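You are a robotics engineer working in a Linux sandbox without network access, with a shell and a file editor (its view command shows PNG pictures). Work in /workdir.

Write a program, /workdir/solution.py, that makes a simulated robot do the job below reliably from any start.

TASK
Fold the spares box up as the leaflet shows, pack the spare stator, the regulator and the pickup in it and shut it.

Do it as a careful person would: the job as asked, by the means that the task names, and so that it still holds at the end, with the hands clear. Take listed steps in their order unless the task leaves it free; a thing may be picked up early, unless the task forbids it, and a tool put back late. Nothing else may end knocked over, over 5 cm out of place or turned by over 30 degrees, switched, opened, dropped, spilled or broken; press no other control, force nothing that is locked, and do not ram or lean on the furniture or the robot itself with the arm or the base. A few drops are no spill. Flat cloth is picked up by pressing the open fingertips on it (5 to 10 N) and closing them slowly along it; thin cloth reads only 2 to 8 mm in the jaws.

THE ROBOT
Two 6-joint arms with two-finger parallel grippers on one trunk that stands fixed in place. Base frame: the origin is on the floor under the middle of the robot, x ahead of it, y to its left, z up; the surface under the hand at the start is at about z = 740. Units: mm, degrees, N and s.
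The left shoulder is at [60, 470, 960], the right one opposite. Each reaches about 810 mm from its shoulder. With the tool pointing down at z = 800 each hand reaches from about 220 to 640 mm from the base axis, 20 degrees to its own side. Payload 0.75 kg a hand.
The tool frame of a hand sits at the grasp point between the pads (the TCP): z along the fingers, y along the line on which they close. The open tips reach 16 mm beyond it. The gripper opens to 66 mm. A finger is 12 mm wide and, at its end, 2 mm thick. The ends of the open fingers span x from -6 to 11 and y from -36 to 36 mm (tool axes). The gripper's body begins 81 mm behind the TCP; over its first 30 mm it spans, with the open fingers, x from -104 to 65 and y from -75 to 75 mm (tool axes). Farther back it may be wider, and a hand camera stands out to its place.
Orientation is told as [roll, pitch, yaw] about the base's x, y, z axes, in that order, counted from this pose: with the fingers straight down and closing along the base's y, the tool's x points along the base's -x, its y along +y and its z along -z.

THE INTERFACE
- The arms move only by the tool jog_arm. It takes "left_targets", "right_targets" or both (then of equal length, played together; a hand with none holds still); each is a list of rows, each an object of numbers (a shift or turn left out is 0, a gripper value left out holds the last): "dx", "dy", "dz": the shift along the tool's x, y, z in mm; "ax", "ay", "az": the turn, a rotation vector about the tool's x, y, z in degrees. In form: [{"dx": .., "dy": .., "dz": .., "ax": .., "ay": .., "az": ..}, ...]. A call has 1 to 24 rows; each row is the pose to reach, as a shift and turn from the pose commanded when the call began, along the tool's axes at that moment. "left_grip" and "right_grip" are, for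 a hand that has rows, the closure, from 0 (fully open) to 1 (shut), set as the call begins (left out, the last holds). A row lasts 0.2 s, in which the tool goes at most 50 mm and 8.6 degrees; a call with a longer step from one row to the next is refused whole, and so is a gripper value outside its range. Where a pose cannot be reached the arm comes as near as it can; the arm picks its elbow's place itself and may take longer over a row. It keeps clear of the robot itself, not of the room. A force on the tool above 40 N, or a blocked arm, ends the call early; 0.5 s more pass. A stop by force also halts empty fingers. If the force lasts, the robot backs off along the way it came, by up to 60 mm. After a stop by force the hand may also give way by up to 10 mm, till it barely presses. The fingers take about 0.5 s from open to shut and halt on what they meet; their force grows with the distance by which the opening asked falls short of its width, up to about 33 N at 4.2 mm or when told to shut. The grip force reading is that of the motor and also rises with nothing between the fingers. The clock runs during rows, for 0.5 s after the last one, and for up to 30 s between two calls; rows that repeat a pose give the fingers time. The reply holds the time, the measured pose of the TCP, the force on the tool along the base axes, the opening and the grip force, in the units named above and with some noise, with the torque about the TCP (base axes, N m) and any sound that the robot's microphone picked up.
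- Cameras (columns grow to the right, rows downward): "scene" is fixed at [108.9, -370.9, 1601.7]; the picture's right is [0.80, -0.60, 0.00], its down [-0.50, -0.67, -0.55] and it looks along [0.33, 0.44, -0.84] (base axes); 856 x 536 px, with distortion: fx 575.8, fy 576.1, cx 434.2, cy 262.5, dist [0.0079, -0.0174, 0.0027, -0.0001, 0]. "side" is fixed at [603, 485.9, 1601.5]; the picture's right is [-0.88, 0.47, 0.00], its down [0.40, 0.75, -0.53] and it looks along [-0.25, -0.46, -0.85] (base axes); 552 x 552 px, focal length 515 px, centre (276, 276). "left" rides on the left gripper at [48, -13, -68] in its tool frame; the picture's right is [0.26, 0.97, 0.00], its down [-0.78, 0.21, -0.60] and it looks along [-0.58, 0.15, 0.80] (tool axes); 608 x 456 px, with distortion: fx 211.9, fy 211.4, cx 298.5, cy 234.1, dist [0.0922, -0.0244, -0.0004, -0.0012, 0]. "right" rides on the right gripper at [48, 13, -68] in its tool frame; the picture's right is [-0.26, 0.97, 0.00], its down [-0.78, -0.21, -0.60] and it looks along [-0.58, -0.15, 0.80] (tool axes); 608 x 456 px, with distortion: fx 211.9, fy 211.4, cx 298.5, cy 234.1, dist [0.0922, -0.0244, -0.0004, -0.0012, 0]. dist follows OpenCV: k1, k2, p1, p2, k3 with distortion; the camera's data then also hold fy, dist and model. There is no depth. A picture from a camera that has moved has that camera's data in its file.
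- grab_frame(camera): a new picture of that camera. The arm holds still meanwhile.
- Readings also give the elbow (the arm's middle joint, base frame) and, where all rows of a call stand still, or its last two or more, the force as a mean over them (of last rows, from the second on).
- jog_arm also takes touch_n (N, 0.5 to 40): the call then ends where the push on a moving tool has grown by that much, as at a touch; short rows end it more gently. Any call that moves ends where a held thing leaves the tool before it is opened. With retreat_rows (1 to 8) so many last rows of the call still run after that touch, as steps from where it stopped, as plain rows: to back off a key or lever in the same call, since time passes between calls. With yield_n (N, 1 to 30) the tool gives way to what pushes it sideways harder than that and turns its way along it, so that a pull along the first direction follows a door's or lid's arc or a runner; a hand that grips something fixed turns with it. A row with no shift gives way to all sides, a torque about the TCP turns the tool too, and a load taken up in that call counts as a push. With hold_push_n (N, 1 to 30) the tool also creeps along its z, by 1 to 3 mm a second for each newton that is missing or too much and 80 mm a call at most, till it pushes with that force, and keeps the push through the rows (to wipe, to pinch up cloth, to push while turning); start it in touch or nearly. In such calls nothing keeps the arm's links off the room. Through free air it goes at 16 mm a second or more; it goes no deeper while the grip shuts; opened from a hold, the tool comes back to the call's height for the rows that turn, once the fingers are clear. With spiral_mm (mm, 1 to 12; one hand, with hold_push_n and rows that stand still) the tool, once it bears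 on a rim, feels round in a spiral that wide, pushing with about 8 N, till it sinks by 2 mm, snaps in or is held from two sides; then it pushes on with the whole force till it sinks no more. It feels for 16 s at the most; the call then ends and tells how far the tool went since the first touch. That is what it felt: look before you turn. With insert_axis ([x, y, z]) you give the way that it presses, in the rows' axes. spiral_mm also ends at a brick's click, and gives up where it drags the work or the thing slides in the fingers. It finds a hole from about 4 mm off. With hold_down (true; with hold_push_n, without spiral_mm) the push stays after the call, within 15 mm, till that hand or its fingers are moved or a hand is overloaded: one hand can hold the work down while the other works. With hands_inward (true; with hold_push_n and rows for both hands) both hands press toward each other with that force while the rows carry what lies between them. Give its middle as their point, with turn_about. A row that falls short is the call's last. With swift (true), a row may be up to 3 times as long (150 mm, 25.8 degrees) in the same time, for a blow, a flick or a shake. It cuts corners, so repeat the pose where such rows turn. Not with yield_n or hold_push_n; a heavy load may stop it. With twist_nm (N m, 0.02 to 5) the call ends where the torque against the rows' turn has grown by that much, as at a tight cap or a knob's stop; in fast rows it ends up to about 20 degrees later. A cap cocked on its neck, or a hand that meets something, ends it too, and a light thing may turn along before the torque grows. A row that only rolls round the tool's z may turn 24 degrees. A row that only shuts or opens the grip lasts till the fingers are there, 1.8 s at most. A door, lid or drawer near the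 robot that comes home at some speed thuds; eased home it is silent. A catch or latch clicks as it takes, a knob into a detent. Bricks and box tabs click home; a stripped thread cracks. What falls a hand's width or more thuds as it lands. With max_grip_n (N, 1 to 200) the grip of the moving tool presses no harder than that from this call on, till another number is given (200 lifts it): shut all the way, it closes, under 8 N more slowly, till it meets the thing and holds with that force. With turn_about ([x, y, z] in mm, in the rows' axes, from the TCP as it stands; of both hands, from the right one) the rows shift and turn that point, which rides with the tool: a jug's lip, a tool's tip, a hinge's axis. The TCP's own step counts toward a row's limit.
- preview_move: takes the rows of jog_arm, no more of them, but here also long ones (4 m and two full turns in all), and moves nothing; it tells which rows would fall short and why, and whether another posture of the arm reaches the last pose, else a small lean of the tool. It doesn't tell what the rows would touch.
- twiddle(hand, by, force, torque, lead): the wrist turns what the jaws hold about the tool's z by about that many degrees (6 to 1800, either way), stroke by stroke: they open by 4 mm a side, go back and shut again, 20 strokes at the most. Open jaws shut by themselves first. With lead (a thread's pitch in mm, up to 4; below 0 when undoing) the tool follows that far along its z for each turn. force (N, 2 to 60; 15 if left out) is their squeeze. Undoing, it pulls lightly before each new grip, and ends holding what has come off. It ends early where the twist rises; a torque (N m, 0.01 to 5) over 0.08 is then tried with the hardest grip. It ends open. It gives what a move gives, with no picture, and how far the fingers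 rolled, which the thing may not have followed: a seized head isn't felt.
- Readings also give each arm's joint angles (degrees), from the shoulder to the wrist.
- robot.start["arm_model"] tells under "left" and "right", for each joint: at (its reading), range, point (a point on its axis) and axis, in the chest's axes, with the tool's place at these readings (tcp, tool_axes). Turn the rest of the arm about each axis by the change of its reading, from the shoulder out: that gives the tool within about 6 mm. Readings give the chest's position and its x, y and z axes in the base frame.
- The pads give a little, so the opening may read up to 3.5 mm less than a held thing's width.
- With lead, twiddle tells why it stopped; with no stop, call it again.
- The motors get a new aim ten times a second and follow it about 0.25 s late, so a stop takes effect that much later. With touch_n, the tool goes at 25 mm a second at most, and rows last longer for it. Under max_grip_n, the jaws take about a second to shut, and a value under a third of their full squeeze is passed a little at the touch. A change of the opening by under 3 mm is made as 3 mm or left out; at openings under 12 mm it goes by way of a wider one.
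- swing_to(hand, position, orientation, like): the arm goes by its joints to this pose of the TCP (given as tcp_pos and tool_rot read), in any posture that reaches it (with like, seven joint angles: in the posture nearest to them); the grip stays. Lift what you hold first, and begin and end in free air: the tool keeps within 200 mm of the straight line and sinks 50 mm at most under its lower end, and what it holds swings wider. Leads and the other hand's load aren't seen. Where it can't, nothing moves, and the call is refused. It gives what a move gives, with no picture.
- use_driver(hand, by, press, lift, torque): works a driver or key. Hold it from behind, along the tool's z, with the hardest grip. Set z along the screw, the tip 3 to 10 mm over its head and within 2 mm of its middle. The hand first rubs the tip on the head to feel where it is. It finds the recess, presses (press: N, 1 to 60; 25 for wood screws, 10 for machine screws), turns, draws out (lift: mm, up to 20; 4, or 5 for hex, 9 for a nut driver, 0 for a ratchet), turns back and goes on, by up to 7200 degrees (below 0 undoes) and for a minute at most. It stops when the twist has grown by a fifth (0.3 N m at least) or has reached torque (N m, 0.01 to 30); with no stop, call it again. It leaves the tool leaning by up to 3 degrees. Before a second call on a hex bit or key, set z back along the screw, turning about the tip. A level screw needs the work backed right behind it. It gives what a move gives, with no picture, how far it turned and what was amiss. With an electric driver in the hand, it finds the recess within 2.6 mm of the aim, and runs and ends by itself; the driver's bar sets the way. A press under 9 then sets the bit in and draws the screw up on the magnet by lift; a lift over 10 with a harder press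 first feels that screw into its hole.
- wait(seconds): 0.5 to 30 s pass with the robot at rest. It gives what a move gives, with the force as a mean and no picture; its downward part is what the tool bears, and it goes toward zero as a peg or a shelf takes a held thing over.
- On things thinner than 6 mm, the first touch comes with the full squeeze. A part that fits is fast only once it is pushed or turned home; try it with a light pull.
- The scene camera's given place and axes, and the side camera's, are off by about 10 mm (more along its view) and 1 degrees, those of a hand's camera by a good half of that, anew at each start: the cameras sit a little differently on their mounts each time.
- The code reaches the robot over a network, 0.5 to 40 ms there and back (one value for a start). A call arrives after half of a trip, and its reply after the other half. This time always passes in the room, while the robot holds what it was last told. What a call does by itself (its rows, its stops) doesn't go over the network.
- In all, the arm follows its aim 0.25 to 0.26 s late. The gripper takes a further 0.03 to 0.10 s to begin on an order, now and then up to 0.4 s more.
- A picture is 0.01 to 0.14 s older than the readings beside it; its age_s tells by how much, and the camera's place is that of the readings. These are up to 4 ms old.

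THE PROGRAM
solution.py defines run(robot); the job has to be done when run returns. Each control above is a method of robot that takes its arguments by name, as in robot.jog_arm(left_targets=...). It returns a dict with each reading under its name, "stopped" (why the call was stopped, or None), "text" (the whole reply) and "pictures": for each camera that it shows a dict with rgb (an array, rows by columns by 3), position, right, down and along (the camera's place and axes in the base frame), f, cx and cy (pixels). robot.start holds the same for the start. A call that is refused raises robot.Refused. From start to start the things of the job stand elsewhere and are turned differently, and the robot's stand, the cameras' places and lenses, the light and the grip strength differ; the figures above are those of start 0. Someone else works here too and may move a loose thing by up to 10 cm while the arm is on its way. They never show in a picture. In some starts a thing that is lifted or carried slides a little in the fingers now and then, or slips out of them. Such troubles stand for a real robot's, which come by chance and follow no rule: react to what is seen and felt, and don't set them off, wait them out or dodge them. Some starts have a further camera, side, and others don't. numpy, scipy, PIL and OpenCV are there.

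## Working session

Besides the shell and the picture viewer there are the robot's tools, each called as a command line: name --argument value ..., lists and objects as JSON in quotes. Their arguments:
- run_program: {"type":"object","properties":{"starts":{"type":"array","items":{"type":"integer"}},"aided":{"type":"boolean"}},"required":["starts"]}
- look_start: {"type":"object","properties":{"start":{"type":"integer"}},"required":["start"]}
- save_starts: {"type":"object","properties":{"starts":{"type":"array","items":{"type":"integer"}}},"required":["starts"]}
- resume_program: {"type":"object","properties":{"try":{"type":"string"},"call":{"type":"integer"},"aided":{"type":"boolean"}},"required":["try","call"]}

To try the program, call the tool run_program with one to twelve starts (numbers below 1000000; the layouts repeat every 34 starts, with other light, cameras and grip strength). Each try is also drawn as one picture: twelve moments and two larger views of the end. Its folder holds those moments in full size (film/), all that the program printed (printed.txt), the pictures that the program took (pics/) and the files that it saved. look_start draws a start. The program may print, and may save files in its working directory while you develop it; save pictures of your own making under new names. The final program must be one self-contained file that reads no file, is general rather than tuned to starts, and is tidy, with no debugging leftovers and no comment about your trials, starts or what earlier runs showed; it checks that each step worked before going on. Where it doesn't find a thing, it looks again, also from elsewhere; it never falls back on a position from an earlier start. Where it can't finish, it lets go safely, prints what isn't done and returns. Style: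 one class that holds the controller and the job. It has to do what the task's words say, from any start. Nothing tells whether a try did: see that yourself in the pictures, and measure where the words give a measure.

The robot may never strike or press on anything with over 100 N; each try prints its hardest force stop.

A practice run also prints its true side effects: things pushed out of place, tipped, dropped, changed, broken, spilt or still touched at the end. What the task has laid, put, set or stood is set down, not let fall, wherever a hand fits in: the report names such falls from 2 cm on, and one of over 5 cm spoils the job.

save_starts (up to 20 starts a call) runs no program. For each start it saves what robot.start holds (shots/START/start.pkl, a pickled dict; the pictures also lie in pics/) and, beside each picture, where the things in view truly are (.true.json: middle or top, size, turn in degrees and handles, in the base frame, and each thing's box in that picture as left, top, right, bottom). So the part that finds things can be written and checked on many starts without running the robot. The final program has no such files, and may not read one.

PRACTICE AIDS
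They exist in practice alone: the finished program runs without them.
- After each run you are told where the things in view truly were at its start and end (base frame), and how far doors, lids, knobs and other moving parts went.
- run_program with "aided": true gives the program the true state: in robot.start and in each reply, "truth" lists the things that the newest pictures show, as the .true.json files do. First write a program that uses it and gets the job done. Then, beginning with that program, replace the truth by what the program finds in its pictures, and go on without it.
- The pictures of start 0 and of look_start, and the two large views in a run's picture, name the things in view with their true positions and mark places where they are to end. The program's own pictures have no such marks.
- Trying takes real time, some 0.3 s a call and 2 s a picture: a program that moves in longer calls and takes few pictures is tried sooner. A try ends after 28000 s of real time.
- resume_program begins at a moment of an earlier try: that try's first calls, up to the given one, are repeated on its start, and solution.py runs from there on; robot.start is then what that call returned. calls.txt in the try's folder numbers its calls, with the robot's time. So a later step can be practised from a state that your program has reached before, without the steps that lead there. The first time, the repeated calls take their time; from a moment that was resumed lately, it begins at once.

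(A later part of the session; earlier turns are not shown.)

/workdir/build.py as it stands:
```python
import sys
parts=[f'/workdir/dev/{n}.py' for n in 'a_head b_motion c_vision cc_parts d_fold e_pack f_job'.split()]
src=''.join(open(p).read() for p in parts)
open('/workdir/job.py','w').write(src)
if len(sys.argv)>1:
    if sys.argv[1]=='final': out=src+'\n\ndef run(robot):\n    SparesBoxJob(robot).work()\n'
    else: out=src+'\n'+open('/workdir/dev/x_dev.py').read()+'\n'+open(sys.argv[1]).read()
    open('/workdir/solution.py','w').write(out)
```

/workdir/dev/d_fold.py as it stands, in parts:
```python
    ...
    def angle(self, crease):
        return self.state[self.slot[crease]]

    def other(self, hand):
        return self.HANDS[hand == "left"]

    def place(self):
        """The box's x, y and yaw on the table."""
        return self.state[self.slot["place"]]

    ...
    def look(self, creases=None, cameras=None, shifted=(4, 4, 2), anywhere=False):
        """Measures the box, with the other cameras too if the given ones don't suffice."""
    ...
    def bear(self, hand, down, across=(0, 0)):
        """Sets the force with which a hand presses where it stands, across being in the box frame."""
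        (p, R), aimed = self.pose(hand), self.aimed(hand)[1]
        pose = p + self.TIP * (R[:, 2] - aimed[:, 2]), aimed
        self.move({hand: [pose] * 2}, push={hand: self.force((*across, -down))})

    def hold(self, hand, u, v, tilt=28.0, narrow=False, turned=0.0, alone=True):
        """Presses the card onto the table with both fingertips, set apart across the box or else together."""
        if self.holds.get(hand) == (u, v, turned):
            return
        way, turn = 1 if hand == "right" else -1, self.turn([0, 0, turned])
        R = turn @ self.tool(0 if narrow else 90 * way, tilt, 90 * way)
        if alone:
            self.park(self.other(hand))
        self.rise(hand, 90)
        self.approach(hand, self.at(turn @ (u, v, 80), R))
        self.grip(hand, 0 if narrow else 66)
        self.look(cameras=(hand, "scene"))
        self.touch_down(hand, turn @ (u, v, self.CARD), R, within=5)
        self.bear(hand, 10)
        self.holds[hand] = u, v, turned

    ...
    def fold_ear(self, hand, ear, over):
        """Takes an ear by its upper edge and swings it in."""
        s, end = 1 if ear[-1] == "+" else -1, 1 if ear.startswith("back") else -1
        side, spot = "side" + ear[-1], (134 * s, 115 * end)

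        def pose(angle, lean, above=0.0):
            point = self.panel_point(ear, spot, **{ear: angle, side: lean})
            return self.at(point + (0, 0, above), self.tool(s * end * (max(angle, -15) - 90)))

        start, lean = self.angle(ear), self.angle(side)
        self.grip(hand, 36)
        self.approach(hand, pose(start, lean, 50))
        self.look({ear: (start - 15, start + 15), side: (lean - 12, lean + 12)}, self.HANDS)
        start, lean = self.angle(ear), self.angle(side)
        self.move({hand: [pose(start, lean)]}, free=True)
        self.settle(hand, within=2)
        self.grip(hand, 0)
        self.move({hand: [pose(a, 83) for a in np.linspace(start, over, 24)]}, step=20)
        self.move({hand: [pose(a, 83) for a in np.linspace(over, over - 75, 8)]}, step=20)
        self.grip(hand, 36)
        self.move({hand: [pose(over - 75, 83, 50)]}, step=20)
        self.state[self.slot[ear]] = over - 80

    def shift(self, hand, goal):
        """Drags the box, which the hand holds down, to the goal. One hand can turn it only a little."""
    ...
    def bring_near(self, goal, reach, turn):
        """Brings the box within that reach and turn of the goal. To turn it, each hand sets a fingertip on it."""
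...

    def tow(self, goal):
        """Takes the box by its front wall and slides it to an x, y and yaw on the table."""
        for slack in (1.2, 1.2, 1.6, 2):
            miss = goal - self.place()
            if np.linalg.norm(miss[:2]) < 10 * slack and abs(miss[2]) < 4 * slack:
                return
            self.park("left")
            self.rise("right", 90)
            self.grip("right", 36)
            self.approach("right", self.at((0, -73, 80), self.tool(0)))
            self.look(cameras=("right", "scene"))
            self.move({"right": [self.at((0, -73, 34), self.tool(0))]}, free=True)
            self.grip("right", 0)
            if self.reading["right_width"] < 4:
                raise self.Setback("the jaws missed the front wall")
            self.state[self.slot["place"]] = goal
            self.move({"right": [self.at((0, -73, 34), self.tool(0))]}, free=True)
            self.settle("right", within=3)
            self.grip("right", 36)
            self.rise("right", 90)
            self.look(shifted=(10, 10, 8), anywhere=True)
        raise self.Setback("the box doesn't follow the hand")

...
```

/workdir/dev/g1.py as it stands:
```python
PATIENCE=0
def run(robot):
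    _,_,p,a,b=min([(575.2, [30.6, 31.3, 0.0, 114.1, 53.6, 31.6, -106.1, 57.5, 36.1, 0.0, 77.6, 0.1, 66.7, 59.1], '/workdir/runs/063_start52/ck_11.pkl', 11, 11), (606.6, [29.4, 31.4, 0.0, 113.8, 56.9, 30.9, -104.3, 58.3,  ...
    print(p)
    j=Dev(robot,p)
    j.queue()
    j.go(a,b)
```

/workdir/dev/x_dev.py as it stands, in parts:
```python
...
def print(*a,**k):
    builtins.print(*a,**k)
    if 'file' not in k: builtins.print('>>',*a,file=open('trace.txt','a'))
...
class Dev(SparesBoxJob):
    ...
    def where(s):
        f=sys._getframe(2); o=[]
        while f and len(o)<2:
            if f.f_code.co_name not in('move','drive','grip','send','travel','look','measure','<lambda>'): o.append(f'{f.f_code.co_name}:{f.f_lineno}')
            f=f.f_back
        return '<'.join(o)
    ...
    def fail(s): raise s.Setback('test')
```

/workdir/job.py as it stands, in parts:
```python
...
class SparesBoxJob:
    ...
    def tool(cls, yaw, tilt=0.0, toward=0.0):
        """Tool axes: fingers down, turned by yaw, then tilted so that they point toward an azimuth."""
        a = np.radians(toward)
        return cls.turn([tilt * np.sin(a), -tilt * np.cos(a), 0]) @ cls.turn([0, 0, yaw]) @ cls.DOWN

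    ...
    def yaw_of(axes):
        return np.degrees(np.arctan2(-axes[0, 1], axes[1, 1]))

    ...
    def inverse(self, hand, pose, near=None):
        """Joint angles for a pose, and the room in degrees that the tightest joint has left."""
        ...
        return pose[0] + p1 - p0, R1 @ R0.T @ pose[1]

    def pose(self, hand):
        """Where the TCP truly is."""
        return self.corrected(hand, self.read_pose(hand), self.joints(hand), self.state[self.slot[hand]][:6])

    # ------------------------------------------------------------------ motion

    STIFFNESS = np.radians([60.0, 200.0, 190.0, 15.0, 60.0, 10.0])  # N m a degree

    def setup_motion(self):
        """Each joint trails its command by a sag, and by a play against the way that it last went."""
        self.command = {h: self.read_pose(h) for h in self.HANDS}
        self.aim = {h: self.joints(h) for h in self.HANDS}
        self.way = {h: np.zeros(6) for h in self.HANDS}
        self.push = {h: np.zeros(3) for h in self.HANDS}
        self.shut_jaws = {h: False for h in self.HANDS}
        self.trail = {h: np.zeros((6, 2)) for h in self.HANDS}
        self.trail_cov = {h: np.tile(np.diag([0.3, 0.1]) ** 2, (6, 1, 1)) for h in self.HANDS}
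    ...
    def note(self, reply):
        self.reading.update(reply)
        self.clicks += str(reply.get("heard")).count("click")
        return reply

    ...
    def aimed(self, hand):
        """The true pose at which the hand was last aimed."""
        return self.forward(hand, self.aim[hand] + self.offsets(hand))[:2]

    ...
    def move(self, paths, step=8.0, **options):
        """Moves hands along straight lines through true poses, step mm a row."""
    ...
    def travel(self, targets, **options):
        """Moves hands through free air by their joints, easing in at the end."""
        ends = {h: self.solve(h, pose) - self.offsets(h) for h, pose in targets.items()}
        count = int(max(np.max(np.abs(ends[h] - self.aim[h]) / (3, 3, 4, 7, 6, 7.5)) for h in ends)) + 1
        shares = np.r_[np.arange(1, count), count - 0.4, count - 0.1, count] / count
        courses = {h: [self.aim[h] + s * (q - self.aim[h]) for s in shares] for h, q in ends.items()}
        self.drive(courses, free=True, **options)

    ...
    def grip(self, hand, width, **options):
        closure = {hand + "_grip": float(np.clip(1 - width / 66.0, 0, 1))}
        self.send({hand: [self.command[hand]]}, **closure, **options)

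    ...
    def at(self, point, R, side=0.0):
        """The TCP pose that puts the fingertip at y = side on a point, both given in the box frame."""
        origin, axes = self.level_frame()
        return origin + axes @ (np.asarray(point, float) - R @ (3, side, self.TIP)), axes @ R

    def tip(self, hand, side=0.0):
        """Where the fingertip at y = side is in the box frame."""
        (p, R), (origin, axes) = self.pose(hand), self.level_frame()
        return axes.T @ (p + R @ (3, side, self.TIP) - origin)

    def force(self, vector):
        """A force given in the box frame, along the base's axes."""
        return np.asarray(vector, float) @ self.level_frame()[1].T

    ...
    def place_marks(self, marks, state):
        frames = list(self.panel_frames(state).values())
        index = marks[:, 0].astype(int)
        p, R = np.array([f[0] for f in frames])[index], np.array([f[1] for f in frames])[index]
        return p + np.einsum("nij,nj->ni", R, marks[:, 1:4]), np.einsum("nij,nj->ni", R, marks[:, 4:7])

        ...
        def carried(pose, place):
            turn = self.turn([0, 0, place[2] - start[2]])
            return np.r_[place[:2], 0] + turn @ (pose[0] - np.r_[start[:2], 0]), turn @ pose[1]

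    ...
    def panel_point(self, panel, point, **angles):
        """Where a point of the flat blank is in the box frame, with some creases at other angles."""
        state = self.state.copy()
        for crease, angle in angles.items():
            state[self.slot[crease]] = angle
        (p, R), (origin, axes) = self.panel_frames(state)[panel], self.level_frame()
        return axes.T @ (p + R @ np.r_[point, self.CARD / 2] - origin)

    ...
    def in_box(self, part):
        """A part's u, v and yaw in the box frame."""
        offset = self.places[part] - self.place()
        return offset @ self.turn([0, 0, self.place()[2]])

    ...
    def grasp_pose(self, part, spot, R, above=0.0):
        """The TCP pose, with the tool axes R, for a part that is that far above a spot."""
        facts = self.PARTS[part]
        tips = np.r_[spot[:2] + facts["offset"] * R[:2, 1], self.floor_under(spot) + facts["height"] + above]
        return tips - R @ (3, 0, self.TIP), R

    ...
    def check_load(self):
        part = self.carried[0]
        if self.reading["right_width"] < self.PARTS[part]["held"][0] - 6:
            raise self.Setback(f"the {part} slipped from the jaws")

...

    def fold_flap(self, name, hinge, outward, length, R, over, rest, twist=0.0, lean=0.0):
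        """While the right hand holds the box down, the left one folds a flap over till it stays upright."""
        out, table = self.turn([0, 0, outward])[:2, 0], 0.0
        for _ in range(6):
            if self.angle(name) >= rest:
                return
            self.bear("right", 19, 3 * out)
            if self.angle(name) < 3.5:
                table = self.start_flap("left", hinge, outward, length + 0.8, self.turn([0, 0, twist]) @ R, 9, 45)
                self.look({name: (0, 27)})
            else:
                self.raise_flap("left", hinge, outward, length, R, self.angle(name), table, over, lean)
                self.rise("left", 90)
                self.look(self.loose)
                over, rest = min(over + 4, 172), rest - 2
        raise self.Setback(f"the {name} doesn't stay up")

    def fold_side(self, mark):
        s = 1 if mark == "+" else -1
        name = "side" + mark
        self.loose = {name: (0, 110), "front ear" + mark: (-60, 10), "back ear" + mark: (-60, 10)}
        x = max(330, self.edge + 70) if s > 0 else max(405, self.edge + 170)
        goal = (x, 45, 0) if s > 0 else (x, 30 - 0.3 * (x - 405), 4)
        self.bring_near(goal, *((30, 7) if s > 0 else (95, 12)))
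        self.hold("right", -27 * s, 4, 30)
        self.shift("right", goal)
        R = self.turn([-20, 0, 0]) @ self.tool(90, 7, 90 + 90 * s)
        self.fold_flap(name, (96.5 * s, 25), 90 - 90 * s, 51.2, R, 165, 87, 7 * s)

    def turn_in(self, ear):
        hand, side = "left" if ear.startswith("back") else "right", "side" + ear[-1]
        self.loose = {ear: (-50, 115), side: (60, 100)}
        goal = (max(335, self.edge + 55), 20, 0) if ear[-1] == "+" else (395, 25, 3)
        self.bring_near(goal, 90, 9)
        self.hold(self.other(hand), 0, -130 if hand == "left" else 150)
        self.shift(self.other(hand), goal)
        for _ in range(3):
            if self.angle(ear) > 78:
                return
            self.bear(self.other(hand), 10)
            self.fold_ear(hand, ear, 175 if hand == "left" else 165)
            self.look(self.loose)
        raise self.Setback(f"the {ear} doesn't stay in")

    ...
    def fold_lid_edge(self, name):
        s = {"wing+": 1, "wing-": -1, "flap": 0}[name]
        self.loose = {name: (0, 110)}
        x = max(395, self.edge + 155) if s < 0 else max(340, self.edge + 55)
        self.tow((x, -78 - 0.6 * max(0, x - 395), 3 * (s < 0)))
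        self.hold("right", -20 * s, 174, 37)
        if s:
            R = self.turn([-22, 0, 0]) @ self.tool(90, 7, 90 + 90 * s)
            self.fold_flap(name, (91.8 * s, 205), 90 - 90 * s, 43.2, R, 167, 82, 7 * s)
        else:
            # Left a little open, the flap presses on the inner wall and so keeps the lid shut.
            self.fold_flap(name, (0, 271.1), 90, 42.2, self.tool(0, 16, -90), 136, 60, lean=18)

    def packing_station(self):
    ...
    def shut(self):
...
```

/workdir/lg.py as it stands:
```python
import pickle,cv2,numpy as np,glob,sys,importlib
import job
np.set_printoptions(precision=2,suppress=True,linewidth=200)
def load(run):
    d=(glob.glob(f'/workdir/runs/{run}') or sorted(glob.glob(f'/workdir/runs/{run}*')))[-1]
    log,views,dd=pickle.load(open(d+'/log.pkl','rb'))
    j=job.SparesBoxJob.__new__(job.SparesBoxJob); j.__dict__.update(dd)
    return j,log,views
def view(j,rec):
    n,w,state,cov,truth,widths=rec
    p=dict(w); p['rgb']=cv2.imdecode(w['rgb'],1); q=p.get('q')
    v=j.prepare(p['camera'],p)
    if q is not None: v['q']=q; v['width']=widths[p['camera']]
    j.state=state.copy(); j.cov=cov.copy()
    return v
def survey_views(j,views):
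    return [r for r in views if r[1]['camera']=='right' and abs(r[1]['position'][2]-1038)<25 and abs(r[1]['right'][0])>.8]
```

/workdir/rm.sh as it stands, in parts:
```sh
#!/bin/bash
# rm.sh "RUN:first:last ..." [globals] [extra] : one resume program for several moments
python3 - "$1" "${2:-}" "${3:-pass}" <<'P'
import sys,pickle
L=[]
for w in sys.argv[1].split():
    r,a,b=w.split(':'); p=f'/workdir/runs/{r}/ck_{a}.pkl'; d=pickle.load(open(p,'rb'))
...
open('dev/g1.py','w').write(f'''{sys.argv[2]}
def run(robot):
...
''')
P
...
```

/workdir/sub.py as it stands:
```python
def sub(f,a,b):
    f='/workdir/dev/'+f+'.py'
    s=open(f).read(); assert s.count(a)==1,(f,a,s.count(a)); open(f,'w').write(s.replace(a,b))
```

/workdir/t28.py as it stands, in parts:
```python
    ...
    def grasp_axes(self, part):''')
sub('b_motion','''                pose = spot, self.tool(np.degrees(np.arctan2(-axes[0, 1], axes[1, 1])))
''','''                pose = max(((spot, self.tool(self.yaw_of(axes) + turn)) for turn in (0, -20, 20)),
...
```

```bash
cd /workdir && cat > t33.py <<'E'
from lg import *
j,log,views=load('063_start50')
def room(ear,x,y,yaw):
    j.state[j.slot['place']]=x,y,yaw
    hand='left' if ear.startswith('back') else 'right'
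    s,end=1 if ear[-1]=='+' else -1,1 if ear.startswith('back') else -1
    side,spot='side'+ear[-1],(134*s,115*end)
    def pose(angle,lean,above=0.0):
        point=j.panel_point(ear,spot,**{ear:angle,side:lean})
        return j.at(point+(0,0,above),j.tool(s*end*(max(angle,-15)-90)))
    over=175 if hand=='left' else 165
    P=[pose(-43,90,50),pose(-43,90,65)]+[pose(a,83) for a in np.linspace(-43,over,12)]+[pose(over-75,83,50)]
    q=None; r=[]
    for p in P:
        q,m=j.inverse(hand,p,q); r.append(m)
    return min(r),int(np.argmin(r))
for ear,xs,y in (('back ear-',(375,395,415,435),25),('back ear+',(315,335,355,375),20),('front ear+',(315,335,355,375),20),('front ear-',(375,395,415,435),25)):
    print(ear)
    for x in xs: print(x,[' %3.0f(%d)'%room(ear,x,y,yaw) for yaw in (-15,-10,-5,0,5,10,15)])
E
python3 t33.py
```

```text
back ear-
375 ['  30(2)', '  23(2)', '  16(2)', '   9(2)', '   2(2)', '  -5(2)', ' -191(13)']
395 ['  33(2)', '  25(2)', '  18(2)', '  11(2)', '   4(2)', '  -2(2)', ' -193(13)']
415 ['  31(11)', '  28(2)', '  21(2)', '  14(2)', '   7(2)', '  -0(2)', ' -195(13)']
435 ['  29(11)', '  29(11)', '  23(2)', '  16(2)', '   9(2)', '   2(2)', '  -4(2)']
back ear+
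315 ['  14(13)', '  16(13)', '  18(13)', '  20(13)', '  22(13)', '  24(13)', '  26(13)']
335 ['   8(13)', '  11(13)', '  15(13)', '  17(13)', '  19(13)', '  21(13)', '  23(13)']
355 ['   1(13)', '   5(13)', '   9(13)', '  13(13)', '  16(13)', '  18(13)', '  20(13)']
375 ['  -6(13)', '  -2(13)', '   2(13)', '   6(13)', '  10(13)', '  14(13)', '  17(13)']
front ear+
315 ['  20(13)', '  18(13)', '  16(13)', '  13(13)', '   9(13)', '   5(13)', '   1(13)']
335 ['  17(13)', '  15(13)', '  11(13)', '   7(13)', '   3(13)', '  -1(13)', '  -5(13)']
355 ['  13(13)', '   9(13)', '   4(13)', '   0(13)', '  -4(13)', '  -8(13)', ' -11(1)']
375 ['   6(13)', '   2(13)', '  -2(13)', '  -6(13)', ' -10(13)', ' -14(13)', ' -18(1)']
front ear-
375 [' -179(13)', ' -185(13)', '  -1(2)', '   6(2)', '  12(2)', '  19(2)', '  26(2)']
395 [' -181(13)', '  -5(2)', '   1(2)', '   8(2)', '  15(2)', '  22(2)', '  26(11)']
415 [' -183(13)', '  -3(2)', '   3(2)', '  10(2)', '  17(2)', '  24(12)', '  24(11)']
435 [' -185(13)', '  -1(2)', '   6(2)', '  12(2)', '  19(2)', '  21(12)', '  22(11)']
```

```bash
cd /workdir && python3 - <<'E'
from sub import sub
sub('d_fold','''        pose = p + self.TIP * (R[:, 2] - aimed[:, 2]), aimed
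        self.move({hand: [pose] * 2}, push={hand: self.force((*across, -down))})
''','''        pose = p + self.TIP * (R[:, 2] - aimed[:, 2]), aimed
        self.move({hand: [pose] * 2}, push={hand: self.force((*across, -down))})
        lack = down + self.FRICTION - self.reading[hand + "_contact_force"][2]
        if abs(lack) > 4:
            self.move({hand: [pose] * 2}, push={hand: self.force((*across, -down - np.clip(lack, -6, 10)))})
''')
sub('b_motion','''# N m a degree
''','''# N m a degree
    FRICTION = 6.0  # by so much a pressing hand reads more than it presses
''')
sub('d_fold','''        if self.holds.get(hand) == (u, v, turned):
            return
        way, turn = 1 if hand == "right" else -1, self.turn([0, 0, turned])
''','''        way, turn = 1 if hand == "right" else -1, self.turn([0, 0, turned])
        if self.holds.get(hand) == (u, v, turned) and np.linalg.norm((self.tip(hand) - turn @ (u, v, 0))[:2]) < 12:
            return
''')
sub('d_fold','''            point = self.panel_point(ear, spot, **{ear: angle, side: lean})
            return self.at(point + (0, 0, above), self.tool(s * end * (max(angle, -15) - 90)))
''','''            point = self.panel_point(ear, spot, **{ear: angle, side: lean})
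            yaw = np.clip(s * end * (angle - 90) + self.place()[2], -103, 103) - self.place()[2]
            return self.at(point + (0, 0, above), self.tool(yaw))
''')
sub('d_fold','''        self.grip(hand, 0)
        self.move({hand: [pose(a, 83) for a in np.linspace(start, over, 24)]}, step=20)
''','''        self.grip(hand, 0)
        while over > 150 and self.inverse(hand, pose(over, 83))[1] < 1:
            over -= 3
        self.move({hand: [pose(a, 83) for a in np.linspace(start, over, 24)]}, step=20)
''')
sub('f_job','''    def fold_flap(self, name, hinge, outward, length, R, over, rest, twist=0.0, lean=0.0):
        """While the right hand holds the box down, the left one folds a flap over till it stays upright."""
        out, table = self.turn([0, 0, outward])[:2, 0], 0.0
        for _ in range(6):
            if self.angle(name) >= rest:
                return
            self.bear("right", 19, 3 * out)
''','''    def fold_flap(self, name, secure, hinge, outward, length, R, over, rest, twist=0.0, lean=0.0):
        """Once secure has the right hand hold the box down, the left one folds a flap over till it stays upright."""
        out, table = self.turn([0, 0, outward])[:2, 0], 0.0
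        for _ in range(7):
            if self.angle(name) >= rest:
                return
            secure()
            self.bear("right", 20, 3 * out)
''')
sub('f_job','''        self.bring_near(goal, *((30, 7) if s > 0 else (95, 12)))
        self.hold("right", -27 * s, 4, 30)
        self.shift("right", goal)
        R = self.turn([-20, 0, 0]) @ self.tool(90, 7, 90 + 90 * s)
        self.fold_flap(name, (96.5 * s, 25), 90 - 90 * s, 51.2, R, 165, 87, 7 * s)
''','''
        def secure():
            self.bring_near(goal, *((30, 7) if s > 0 else (95, 12)))
            self.hold("right", -27 * s, 4, 30)
            self.shift("right", goal)
            self.hold("right", -27 * s, 4, 30)

        R = self.turn([-20, 0, 0]) @ self.tool(90, 7, 90 + 90 * s)
        self.fold_flap(name, secure, (96.5 * s, 25), 90 - 90 * s, 51.2, R, 165, 87, 7 * s)
''')
sub('f_job','''        goal = (max(335, self.edge + 55), 20, 0) if ear[-1] == "+" else (395, 25, 3)
        self.bring_near(goal, 90, 9)
        self.hold(self.other(hand), 0, -130 if hand == "left" else 150)
        self.shift(self.other(hand), goal)
        for _ in range(3):
            if self.angle(ear) > 78:
                return
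            self.bear(self.other(hand), 10)
            self.fold_ear(hand, ear, 175 if hand == "left" else 165)
            self.look(self.loose)
''','''        goal = (max(335, self.edge + 55), 20, -1) if ear[-1] == "+" else (395, 25, 2)
        for _ in range(5):
            if self.angle(ear) > 78:
                return
            self.bring_near(goal, 90, 9)
            self.hold(self.other(hand), 0, -130 if hand == "left" else 150)
            self.shift(self.other(hand), goal)
            if abs(self.place()[2] - goal[2]) < 11:
                self.bear(self.other(hand), 10)
                self.fold_ear(hand, ear, 175 if hand == "left" else 165)
                self.look(self.loose)
''')
sub('f_job','''        self.tow((x, -78 - 0.6 * max(0, x - 395), 3 * (s < 0)))
        self.hold("right", -20 * s, 174, 37)
        if s:
            R = self.turn([-22, 0, 0]) @ self.tool(90, 7, 90 + 90 * s)
            self.fold_flap(name, (91.8 * s, 205), 90 - 90 * s, 43.2, R, 167, 82, 7 * s)
        else:
            # Left a little open, the flap presses on the inner wall and so keeps the lid shut.
            self.fold_flap(name, (0, 271.1), 90, 42.2, self.tool(0, 16, -90), 136, 60, lean=18)
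''','''
        def secure():
            self.tow((x, -78 - 0.6 * max(0, x - 395), 3 * (s < 0)), 1.7 if self.angle(name) > 3.5 else 1.2)
            self.hold("right", -20 * s, 174, 37)

        if s:
            R = self.turn([-22, 0, 0]) @ self.tool(90, 7, 90 + 90 * s)
            self.fold_flap(name, secure, (91.8 * s, 205), 90 - 90 * s, 43.2, R, 167, 82, 7 * s)
        else:
            # Left a little open, the flap presses on the inner wall and so keeps the lid shut.
            self.fold_flap(name, secure, (0, 271.1), 90, 42.2, self.tool(0, 16, -90), 136, 60, lean=18)
''')
sub('d_fold','''    def tow(self, goal):
        """Takes the box by its front wall and slides it to an x, y and yaw on the table."""
        for slack in (1.2, 1.2, 1.6, 2):
''','''    def tow(self, goal, slack=1.2):
        """Takes the box by its front wall and slides it to an x, y and yaw on the table."""
        for slack in slack + np.array([0, 0, 0.4, 0.8]):
''')
E
grep -n "def shift" -A14 dev/d_fold.py
```

```text
253:    def shift(self, hand, goal):
254-        """Drags the box, which the hand holds down, to the goal. One hand can turn it only a little."""
255-        steer = 9 if abs(self.holds[hand][1]) < 100 else 2
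256-        beyond = np.zeros(3)
257-        for slack in (1.2, 1.4, 1.7, 2, 2.4):
258-            miss = goal - self.place()
259-            if np.linalg.norm(miss[:2]) < 10 * slack and (abs(miss[2]) < 5 * slack or steer < 5):
260-                return
261-            self.park(self.other(hand))
262-            self.drag(self.place() + np.clip(miss + beyond, (-300, -300, -steer), (300, 300, steer)))
263-            beyond = np.clip(goal - self.place(), (-8, -8, -4), (8, 8, 4)) * 0.7
264-        raise self.Setback("the box doesn't follow the hand")
265-
266-    def bring_near(self, goal, reach, turn):
267-        """Brings the box within that reach and turn of the goal. To turn it, each hand sets a fingertip on it."""
```

```bash
cd /workdir && python3 - <<'E'
from sub import sub
sub('f_job','''        for _ in range(7):
            if self.angle(name) >= rest:
                return
            secure()
''','''        for count in range(7):
            if self.angle(name) >= rest:
                return
            if not count or self.angle(name) < 3.5:
                secure()
''')
sub('f_job',''', 3 * (s < 0)), 1.7 if self.angle(name) > 3.5 else 1.2)''',''', 3 * (s < 0)))''')
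sub('d_fold','''    def tow(self, goal, slack=1.2):
        """Takes the box by its front wall and slides it to an x, y and yaw on the table."""
        for slack in slack + np.array([0, 0, 0.4, 0.8]):
''','''    def tow(self, goal):
        """Takes the box by its front wall and slides it to an x, y and yaw on the table."""
        for slack in (1.2, 1.2, 1.6, 2):
''')
E
grep -h "L shut" runs/06[23]_*/trace.txt | sed -E 's/ +/ /g' | cut -c1-140; grep -h -B12 -A14 "slipped" runs/062_start14/trace.txt runs/063_start52/trace.txt | grep -E "=====|slipped|#|^[0-9]+ [PS] |pack:|set_aside" | sed -E 's/ +/ /g' | cut -c1-150; ls runs/062_start14
```

```text
714 L shut:1567<attempt:1601 4 219 0.5 [393.9 -84. 1.8] [394.0, -83.0] 2.0 back=91/87 lid=87/90
870 L shut:1567<attempt:1601 4 274 0.71 [391. -84.2 1.9] [396.0, -85.0] 2.0 back=90/87 lid=89/90
778 L shut:1567<attempt:1601 4 202 0.43 [391.8 -95.8 -0.6] [391.0, -94.0] -1.0 back=86/87 lid=83/90
706 L shut:1567<attempt:1601 4 203 0.5 [396.4 -85.5 1.5] [389.0, -85.0] 2.0 back=90/87 lid=82/85
728 L shut:1567<attempt:1601 4 254 0.42 [398. -89. -1.] [396.0, -92.0] -1.0 back=88/87 lid=89/91
672 L shut:1567<attempt:1601 4 252 0.47 [398.1 -89.1 1.3] [395.0, -89.0] 2.0 back=88/87 lid=86/86
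1008 L shut:1567<attempt:1601 4 221 0.48 [397.8 -88.3 1.1] [393.0, -83.0] 1.0 back=89/87 lid=90/91
937 L shut:1579<attempt:1613 4 245 0.55 [392.9 -93.3 1.9] [387.0, -100.0] 1.0 back=88/87 lid=90/90
741 L shut:1579<attempt:1613 4 289 0.52 [394.4 -82. 3. ] [396.0, -84.0] 3.0 back=88/87 lid=91/91
848 L shut:1579<attempt:1613 4 238 0.48 [394.8 -82.4 1.5] [392.0, -85.0] 1.0 back=89/87 lid=95/91
714 L shut:1579<attempt:1613 4 190 0.4 [396.2 -90.6 1. ] [391.0, -87.0] 1.0 back=91/88 lid=86/92
722 L shut:1579<attempt:1613 4 218 0.56 [397.8 -89.6 0.7] [398.0, -88.0] 1.0 back=91/88 lid=87/92
799 L shut:1579<attempt:1613 4 180 0.42 [394.9 -84.8 0.1] [394.0, -83.0] 1.0 back=88/88 lid=88/92
calls.txt
ck_0.pkl
ck_1.pkl
ck_10.pkl
ck_11.pkl
ck_12.pkl
ck_13.pkl
ck_14.pkl
ck_15.pkl
ck_16.pkl
ck_17.pkl
ck_18.pkl
ck_19.pkl
ck_2.pkl
ck_3.pkl
ck_4.pkl
ck_5.pkl
ck_6.pkl
ck_7.pkl
ck_8.pkl
ck_9.pkl
ck_end.pkl
film
film.png
log.pkl
pics
printed.txt
solution.py
trace.txt
```

```bash
cd /workdir && grep -h "Trying" runs/06[23]_*/printed.txt | cut -c1-150 | sort | uniq -c; for r in 062_start14 063_start52; do grep -n -B8 -A12 -E "left the tool|slip|leaves" runs/$r/trace.txt | sed -E 's/ +/ /g' | cut -c1-170 | head -24; done
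```

```text
      1 Trying to fold the lid's flap and wings: stopped in row 2 (right hand): the force on the tool passed its limit at 40 N (the readings are from after th
      1 Trying to move the regulator out of the way: a finger came down on the regulator.
      1 Trying to move the regulator out of the way: the jaws missed the regulator.
      2 Trying to move the regulator out of the way: the regulator isn't where it was.
      1 Trying to move the regulator out of the way: the right arm can't reach [ 350. -300.  930.].
      3 Trying to move the regulator out of the way: the right arm can't reach [ 415. -253.  799.].
      1 Trying to move the regulator out of the way: the right arm can't reach [ 427. -248.  799.].
      1 Trying to move the stator out of the way: stopped in row 4 (right hand): the held thing left the tool; the commanded pose is now the measured one.
      4 Trying to pack the regulator: a finger came down on the regulator.
      1 Trying to pack the regulator: stopped in row 5 (right hand): the held thing left the tool; the commanded pose is now the measured one.
      1 Trying to raise the near side: stopped in row 3 (right hand): the force on the tool passed its limit at 40 N (the readings are from after the stop); t
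      1 Trying to raise the near side: the side- doesn't stay up.
      1 Trying to roll the front wall over and lock it: stopped in row 2 (right hand): the force on the tool passed its limit at 42 N (the readings are from a
      1 Trying to roll the front wall over and lock it: stopped in row 5 (right hand): the force on the tool passed its limit at 46 N (the readings are from a
      2 Trying to roll the front wall over and lock it: the inner wall doesn't pass the ears.
      1 Trying to turn the ears in: stopped in row 1 (left hand): the force on the tool passed its limit at 40 N (the readings are from after the stop); the c
      1 Trying to turn the ears in: the left arm can't reach [460.  26. 796.].
      1 Trying to turn the ears in: the right arm can't reach [244. -68. 846.].
281-577 pack:1367<attempt:1601 r tip [-13.6 2.7 45.8] miss [ 0.7 -0.6 0.2] F [-0. -0. -0.] w 26.6
282-578 put:1312<pack:1369 r tip [-14. 2.8 24.1] miss [ 1.1 -0.7 -0.1] F [-1. 1. -1.] w 26.6
283-579 put:1314<pack:1369 r tip [-15.4 2.1 14.5] miss [ 2.5 -0.1 -1.5] F [-2. -3. 10.] w 26.6
284-581 put:1318<pack:1369 r tip [-17.2 -0.3 44.8] miss [1.4 1.6 0.2] F [ 1. 1. -2.] w 38.8
285-584 P stator 0.59 [354. -79.] err 5,-2,-1 tilt 0
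286-584 ===== 17 pack the regulator ('regulator',) 812.0 49:05
287-591 P regulator 0.85 [ 305. -277.] err 8,0,1 tilt 0
288-593 pick:1295<pack:1355 r tip [ -98.7 -196.1 4.1] miss [-0.3 0.7 1.9] F [-0. -0. 2.] w 65.8
289:595 # ['stopped in row 5 (right hand): the held thing left the tool; the commanded pose is now the measured one']
290:>> Trying to pack the regulator: stopped in row 5 (right hand): the held thing left the tool; the commanded pose is now the measured one.
291-595 LETGO None
292-597 let_go:1587<let_go:1724 r tip [ -91.5 -195.5 120.5] miss [-4.6 -0.8 -3.2] F [-0. -0. -1.] w 0.0
293-603 L search:884<relocate:907 4 494 0.72 [397.1 -78.4 1.9] [390.0, -78.0] 2.0 
294-603 L search:884<relocate:907 4 495 0.72 [397.1 -78.5 1.9] [390.0, -78.0] 2.0 
295-613 S pickup 0.90 [ 540. -272.] err 7,-2,1 tilt 0 | regulator 0.85 [ 308. -280.] err 10,-1,0 tilt 0 | stator 0.46 [647. -35.] err 298,42,13 tilt 0
296-618 P regulator 0.85 [ 306. -280.] err 8,-1,0 tilt 0
297-620 pick:1295<pack:1355 r tip [ -97.5 -198.2 6. ] miss [-0.4 -0.2 -0. ] F [1. 0. 1.] w 66.0
298-622 pack:1361<attempt:1601 r tip [ -96.2 -198.5 76.3] miss [-1.7 0.1 -0.3] F [-1. -0. -3.] w 55.1
299-625 L pack:1364<attempt:1601 2 241 0.71 [397.1 -78.4 2.1] [390.0, -78.0] 2.0 
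300-626 pack:1367<attempt:1601 r tip [44.2 13.3 39.5] miss [1.7 0.8 3.6] F [-2. -2. -0.] w 55.1
301-628 put:1312<pack:1369 r tip [47.3 13.2 21.9] miss [-1.4 0.9 -0.9] F [ 0. -0. 1.] w 55.1
302-629 put:1314<pack:1369 r tip [45.4 11.7 8.6] miss [0.5 2.4 1.5] F [-2. -3. 6.] w 55.1
11-52 set_aside:1350<attempt:1613 r tip [-115.7 -451. 42.9] miss [ 0.4 -0.3 1.1] F [ 2. 2. -3.] w 55.3
12-53 put:1322<set_aside:1352 r tip [-114.6 -452.4 19.7] miss [-0.7 1.2 -1.7] F [ 1. 1. -1.] w 55.3
13-54 put:1324<set_aside:1352 r tip [-117. -452.2 7.1] miss [ 1.7 0.9 -0.1] F [-2. -1. 7.] w 55.3
14-56 put:1328<set_aside:1352 r tip [-117.5 -452.2 40.5] miss [ 1.3 -0. 0.1] F [ 0. 0. -2.] w 66.1
15-57 ===== 3 move the stator out of the way ('stator',) 104.1 08:40
16-65 P stator 0.83 [509. -92.] err 6,-3,-1 tilt 0
17-69 pick:1305<set_aside:1342 r tip [ 91.9 -317.4 6.9] miss [1.3 2.3 2.1] F [-2. -1. 1.] w 44.1
18-71 set_aside:1350<attempt:1613 r tip [ 67.8 -475.3 42.4] miss [1.3 0.5 4.6] F [ 5. 3. -4.] w 27.3
19:72 # ['stopped in row 4 (right hand): the held thing left the tool; the commanded pose is now the measured one']
20:>> Trying to move the stator out of the way: stopped in row 4 (right hand): the held thing left the tool; the commanded pose is now the measured one.
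21-72 LETGO None
22-74 let_go:1599<let_go:1736 r tip [ 73.5 -473. 106.3] miss [ -3.8 -1.8 -13.6] F [ 0. -1. -2.] w 0.0
23-80 L search:889<relocate:912 4 618 0.7 [341.7 204. 9.2] [335.0, 206.0] 10.0 
24-80 L search:889<relocate:912 4 617 0.7 [341.7 203.9 9.2] [335.0, 206.0] 10.0 
25-89 S stator 0.85 [ 514. -275.] err 7,-4,0 tilt 0 | pickup 0.85 [446. 0.] err 7,-3,-1 tilt 0 | regulator 0.82 [ 298. -263.] err 3,-1,-1 tilt 0
26-90 ===== 4 move the pickup out of the way ('pickup',) 166.7 09:32
27-95 P pickup 0.81 [445. 0.] err 6,-3,-1 tilt 0
28-98 pick:1305<set_aside:1342 r tip [ 68.1 -220.4 6.1] miss [1.1 2.7 0.9] F [-4. -3. 4.] w 66.1
29-100 set_aside:1350<attempt:1613 r tip [ -4.7 -459.5 45.2] miss [-0.6 0.6 -0.2] F [ 3. 2. -2.] w 25.2
30-101 put:1322<set_aside:1352 r tip [ -4.5 -458.6 21.3] miss [-0.8 -0.2 -2.2] F [1. 0. 1.] w 25.2
31-102 put:1324<set_aside:1352 r tip [ -7.7 -460. 8.4] miss [ 2.4 1.2 -0.3] F [-2. -0. 10.] w 25.2
32-104 put:1328<set_aside:1352 r tip [ -13.1 -462.6 40.3] miss [-0.6 -0.2 0.6] F [ 4. 1. -1.] w 37.1
```

```bash
cd /workdir && python3 - <<'E'
from sub import sub
sub('e_pack','''    def grasp_axes(self, part):''','''    def hindrance(self, pose, width):
        """How many centimetres of the card's edges lie where the open hand would be."""
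        x, y, z = ((self.place_marks(self.marks, self.state)[0] - pose[0]) @ pose[1]).T
        taper = np.interp(z, (-70, -18, self.TIP), (30, 16, 4))
        fingers = (z < self.TIP) & (np.abs(x) < taper + 5) & (np.abs(np.abs(y) - (width + taper) / 2) < taper / 2 + 1)
        body = (z < -70) & ((np.abs(x + 11) < 26) & (np.abs(y) < 75) | (np.abs(x + 20) < 85) & (np.abs(y) < 30))
        return np.sum(fingers | body) / 4

    def grasp_axes(self, part):''')
sub('e_pack','''        yaws = np.arange(-105, 180, 15) if facts["offset"] else (place[2] + 200) % 180 + np.array([-110, 70])
''','''        yaws = (np.array(facts["grasps"]) + (0 if facts["offset"] else place[2] + 90) + 110) % 360 - 110
''')
sub('e_pack','''        for yaw, tilt in itertools.product(yaws, range(0, 31, 5)):
''','''        for (grasp, yaw), tilt in itertools.product(zip(facts["grasps"], yaws), range(0, 31, 5)):
''')
sub('e_pack','''            options.append((tilt + 60 * abs(R[2, 1]) + 2 * crowding + 0.02 * abs(yaw - facts["yaw"]), yaw, tilt))
''','''            cost = tilt + 60 * abs(R[2, 1]) + 2 * crowding + 5 * self.hindrance(poses[0], facts["open"])
            crosswise = not facts["offset"] and grasp % 180 != 0
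            options.append((cost + 15 * crosswise + 0.02 * abs(yaw - facts["yaw"]), yaw, tilt))
''')
sub('a_head','''    # the jaws' opening, the width that they then hold, the tips' height and the grip's distance from
    # the middle; their place in the box and the tool's yaw there.
    PARTS = {
        "stator": {"radius": 40, "period": 45, "open": 44, "held": (18, 34),
                   "height": 9, "offset": 25, "goal": (-38, 2), "yaw": -90},
        "regulator": {"radius": 38, "period": 360, "open": 66, "held": (48, 62),
                      "height": 6, "offset": 0, "goal": (46, 14), "yaw": 0},
        "pickup": {"radius": 28, "period": 180, "open": 66, "held": (15, 58),
''','''    # the ways round that the jaws can take them, their opening, the width that they then hold, the tips'
    # height and the grip's distance from the middle; their place in the box and the tool's yaw there.
    PARTS = {
        "stator": {"radius": 40, "period": 45, "grasps": range(-105, 180, 15), "open": 44, "held": (18, 34),
                   "height": 9, "offset": 25, "goal": (-38, 2), "yaw": -90},
        "regulator": {"radius": 38, "period": 360, "grasps": (0, 90, 180, 270), "open": 66, "held": (48, 62),
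                      "height": 6, "offset": 0, "goal": (46, 14), "yaw": 0},
        "pickup": {"radius": 28, "period": 180, "grasps": (0, 180), "open": 66, "held": (15, 58),
''')
sub('e_pack','''            self.move({"right": [self.grasp_pose(part, place, grasp, 70)]}, step=12, free=True)
            self.check_load()
            self.travel({"right": self.grasp_pose(part, over(facts["goal"][0], -130), R, 70)})
            self.look(cameras=("right", "scene"))
            self.check_load()
            goal = over(*facts["goal"])
            self.move({"right": [self.grasp_pose(part, goal, R, above) for above in (64, 34)]}, step=15, free=True)
''','''            height = 44 if self.in_box(part)[1] < -140 else 70
            self.move({"right": [self.grasp_pose(part, place, grasp, height)]}, step=12, free=True)
            self.check_load()
            ahead, goal = over(facts["goal"][0], -142), over(*facts["goal"])
            self.travel({"right": self.grasp_pose(part, ahead, R, height)})
            self.look(cameras=("right", "scene"))
            self.check_load()
            ahead, goal = over(facts["goal"][0], -135), over(*facts["goal"])
            path = (ahead, 68), (goal, 64), (goal, 34)
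            self.move({"right": [self.grasp_pose(part, spot, R, above) for spot, above in path]}, step=15, free=True)
''')
sub('e_pack','''            ahead, goal = over(facts["goal"][0], -142), over(*facts["goal"])
            self.travel({"right": self.grasp_pose(part, ahead, R, height)})
''','''            self.travel({"right": self.grasp_pose(part, over(facts["goal"][0], -142), R, height)})
''')
E
python3 build.py; cat > t34.py <<'E'
from lg import *
j,log,views=load('063_start54')
d=pickle.load(open('runs/063_start54/ck_16.pkl','rb')); j.__dict__.update(d['job'])
print(j.place(),j.places,j.angle('back'),j.angle('lid'))
for p in j.PARTS: print(p,j.yaw_of(j.grasp_axes(p)))
keep=dict(j.places)
for part,yaw in (('stator',0),('regulator',90),('regulator',45),('pickup',0),('pickup',90)):
    print(part,yaw)
    for v in (30,14,-5,-25):
        row=[]
        for u in (-50,-38,0,46):
            j.places={part:np.r_[j.place()[:2]+j.force((u,v,0))[:2],yaw]}
            try:
                R=j.grasp_axes(part); row.append('%4.0f t%2.0f h%4.1f'%(j.yaw_of(R),np.degrees(np.arccos(-R[2,2])),j.hindrance(j.grasp_pose(part,j.places[part],R),j.PARTS[part]['open'])))
            except j.Setback: row.append('none')
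        print(v,row)
E
python3 t34.py
```

```text
[393.47 -82.27   0.72] {'stator': array([ 562., -250.,   38.]), 'regulator': array([ 370.  , -260.  ,   32.93]), 'pickup': array([ 470.  , -310.  ,   41.86])} 39.40697719433095 41.9350363341019
stator -90.0
regulator -57.07151379287495
pickup -48.14390571732327
stator 0
30 [' -90 t 0 h 0.0', ' -90 t 0 h 0.0', ' -90 t 0 h 0.0', ' 150 t 0 h 0.0']
14 [' -90 t 0 h 0.0', ' -90 t 0 h 0.0', ' -90 t 0 h 0.0', ' 135 t 0 h 0.0']
-5 [' -90 t 0 h 0.0', ' -90 t 0 h 0.0', ' -90 t 0 h 0.0', '  -0 t 0 h 0.0']
-25 [' -90 t 0 h 0.0', ' -90 t 0 h 0.0', ' -90 t 0 h 0.0', ' -15 t 0 h 0.0']
regulator 90
30 ['   0 t10 h 1.5', ' -90 t 0 h 0.0', '   0 t 5 h 0.0', '   0 t10 h 1.2']
14 ['  -0 t 0 h 0.0', '  -0 t 0 h 0.0', '  -0 t 0 h 0.0', '  -0 t 0 h 0.0']
-5 ['  -0 t 0 h 0.0', '  -0 t 0 h 0.0', '  -0 t 0 h 0.0', '  -0 t 0 h 0.0']
-25 ['  90 t 0 h 4.5', ' -90 t 0 h 0.0', ' -90 t 0 h 0.0', ' -90 t10 h 0.0']
regulator 45
30 [' -45 t 0 h 1.0', ' -45 t 0 h 0.0', ' -45 t 0 h 0.0', ' -45 t 5 h 1.0']
14 [' -45 t 0 h 0.8', ' -45 t 0 h 0.0', ' -45 t 0 h 0.0', ' -45 t 0 h 1.2']
-5 [' -45 t 0 h 0.8', ' -45 t 0 h 0.0', ' -45 t 0 h 0.0', ' 135 t 0 h 0.5']
-25 [' 135 t 0 h 6.0', ' 135 t 0 h 4.8', ' 135 t 0 h 4.2', ' 135 t 0 h 4.8']
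pickup 0
30 [' -90 t 0 h 5.0', ' -90 t 0 h 0.0', ' -90 t 0 h 0.0', ' -90 t10 h 0.0']
14 [' -90 t 0 h 4.5', ' -90 t 0 h 0.0', ' -90 t 0 h 0.0', ' -90 t10 h 0.0']
-5 [' -90 t 0 h 5.0', ' -90 t 0 h 0.0', ' -90 t 0 h 0.0', ' -90 t10 h 0.0']
-25 [' -90 t 0 h 5.0', ' -90 t 0 h 0.0', ' -90 t 0 h 0.0', ' -90 t10 h 0.0']
pickup 90
30 ['   0 t 5 h 3.2', '   0 t 5 h 2.5', '   0 t 5 h 0.0', '   0 t 5 h 3.0']
14 ['  -0 t 0 h 0.0', '  -0 t 0 h 0.0', '  -0 t 0 h 0.0', '  -0 t 0 h 0.0']
-5 ['  -0 t 0 h 0.0', '  -0 t 0 h 0.0', '  -0 t 0 h 0.0', '  -0 t 0 h 0.0']
-25 ['-176 t30 h 2.5', '   4 t30 h 4.5', '   4 t30 h 1.5', '   4 t30 h 7.8']
```

```bash
cd /workdir && cat >> dev/x_dev.py <<'E'
    def drops(s,**where):
        g=Dev.put
        def put(self,spot,R):
            part=self.carried[0]
            if part in where:
                u,v,h=where.pop(part); P=lambda u,v,h:self.grasp_pose(part,self.place()[:2]+self.force((u,v,0))[:2],R,h)
                self.move({'right':[self.grasp_pose(part,spot,R,66),P(u,v,66),P(u,v,h)]},step=15); self.grip('right',66); self.note(self.robot.wait(seconds=1)); self.grip('right',0); self.fail()
            g(self,spot,R)
        Dev.put=put
    def fail_in(s,name,count):
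        g=Dev.move; n=[count]
        def move(self,*a,**k):
            SparesBoxJob.move(self,*a,**k) if sys._getframe(1).f_code.co_name in('rise','approach') else g(self,*a,**k)
            if sys._getframe(1).f_code.co_name==name:
                n[0]-=1
                if n[0]==0: self.fail()
        Dev.move=move
E
cat > queue.txt <<'E'
j.drops(stator=(-38,-28,62),regulator=(46,-32,62)); j.fail_in('close_lid',8)
j.drops(regulator=(46,-62,64),pickup=(44,-55,64)); j.fail_in('close_lid',11)
E
./rm.sh "063_start54:16:19 063_start44:16:19" "PATIENCE=6" "j.queue()"
```

```text
063_start54 679
063_start44 600
```

resume_program --try "063_start54" --call 679 --aided true

```text
start 54: the program ran to its end; ended at 1415 s after 250 calls; force stops 0; side effects: kit stator was dropped, not set down; kit regulator was dropped, not set down; spare stator was let fall 6 cm into its place; regulator was let fall 6 cm into its place; picture: runs/074_start54/film.png
truly, at the start (base frame, mm): spares box middle [498.0, 254.0, 741.0], turned 22.0 degrees; spare stator middle [562.0, -245.0, 753.0], turned 39.0 degrees; spares box inside top [498.0, 255.0, 743.0], turned 22.0 degrees; regulator middle [419.0, -214.0, 751.0], turned 35.0 degrees; pickup middle [443.0, -17.0, 750.0], turned -108.0 degrees; spares box back wall middle [459.0, 348.0, 741.0], turned to -0.0 degrees (shut 90.0, open 0.0); spares box left back ear middle [347.0, 301.0, 741.0], turned to 0.0 degrees (shut 90.0, open 0.0); spares box left side middle [385.0, 207.0, 741.0], turned to 0.0 degrees (shut 90.0, open 0.0); spares box lid middle [423.0, 438.0, 741.0], turned to 0.0 degrees (shut 90.0, open 0.0); spares box right back ear middle [573.0, 394.0, 741.0], turned to 0.0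 degrees (shut 90.0, open 0.0); spares box right side middle [611.0, 300.0, 741.0], turned to 0.0 degrees (shut 90.0, open 0.0); spares box left lid wing middle [318.0, 398.0, 741.0], turned to 0.0 degrees (shut 90.0, open 0.0); spares box front wall middle [537.0, 159.0, 741.0], turned to -0.0 degrees (shut 90.0, open 0.0); spares box right lid wing middle [525.0, 483.0, 741.0], turned to 0.0 degrees (shut 90.0, open 0.0); spares box wall top middle [548.0, 132.0, 741.0], turned to -0.0 degrees (shut 90.0, open 0.0); spares box left front ear middle [424.0, 112.0, 741.0], turned to -0.0 degrees (shut 90.0, open 0.0)
truly, at the end (base frame, mm): spares box middle [396.0, -83.0, 741.0], turned 2.0 degrees; spares box inside top [395.0, -81.0, 743.0], turned 2.0 degrees; spares box wall top middle [398.0, -156.0, 793.0], turned to 79.3 degrees (shut 90.0, open 0.0); spares box front wall middle [398.0, -160.0, 767.0], turned to 89.5 degrees (shut 90.0, open 0.0); spares box lid flap middle [398.0, -148.0, 773.0], turned to 87.9 degrees (shut 90.0, open 0.0); spares box inner wall middle [398.0, -152.0, 769.0], turned to 99.8 degrees (shut 90.0, open 0.0); spares box lid middle [395.0, -76.0, 793.0], turned to 91.7 degrees (shut 90.0, open 0.0); spares box left lid wing middle [303.0, -82.0, 774.0], turned to 88.0 degrees (shut 90.0, open 0.0); spares box left side middle [299.0, -86.0, 767.0], turned to 90.0 degrees (shut 90.0, open 0.0); spares box right lid wing middle [488.0, -76.0, 774.0], turned to 88.9 degrees (shut 90.0, open 0.0); spares box right side middle [492.0, -79.0, 767.0], turned to 89.5 degrees (shut 90.0, open 0.0); nozzle cap middle [360.0, -554.0, 757.0], turned 90.0 degrees; nozzle cap middle [426.0, -554.0, 757.0], turned 93.0 degrees; spares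 box back wall middle [393.0, -5.0, 767.0], turned to 87.4 degrees (shut 90.0, open 0.0); nozzle middle [510.0, -545.0, 764.0], turned 90.0 degrees; nozzle middle [510.0, -595.0, 764.0], turned 90.0 degrees
truly, parts that move: spares box back wall turns from 90 (shut) to 0 (open) degrees: -0 at the start, -1.4 to 90.5 on the way, 87.4 at the end; spares box left back ear turns from 90 (shut) to 0 (open) degrees: 0 at the start, 0 to 90.1 on the way, 89.5 at the end; spares box left side turns from 90 (shut) to 0 (open) degrees: 0 at the start, 0 to 90.2 on the way, 90 at the end; spares box lid turns from 90 (shut) to 0 (open) degrees: 0 at the start, -0.3 to 92.3 on the way, 91.7 at the end; spares box right back ear turns from 90 (shut) to 0 (open) degrees: 0 at the start, 0 to 90.4 on the way, 89.4 at the end; spares box right side turns from 90 (shut) to 0 (open) degrees: 0 at the start, 0 to 90.1 on the way, 89.5 at the end; spares box left lid wing turns from 90 (shut) to 0 (open) degrees: 0 at the start, 0 to 171.3 on the way, 88 at the end; spares box front wall turns from 90 (shut) to 0 (open) degrees: -0 at the start, -0 to 90.6 on the way, 89.5 at the end
/workdir/runs/063_start54/ck_16.pkl
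CASE j.drops(stator=(-38,-28,62),regulator=(46,-32,62)); j.fail_in('close_lid',8)
Trying to pack the stator: test.
Trying to pack the regulator: test.
Trying to shut the box: test.
DONE 929
```

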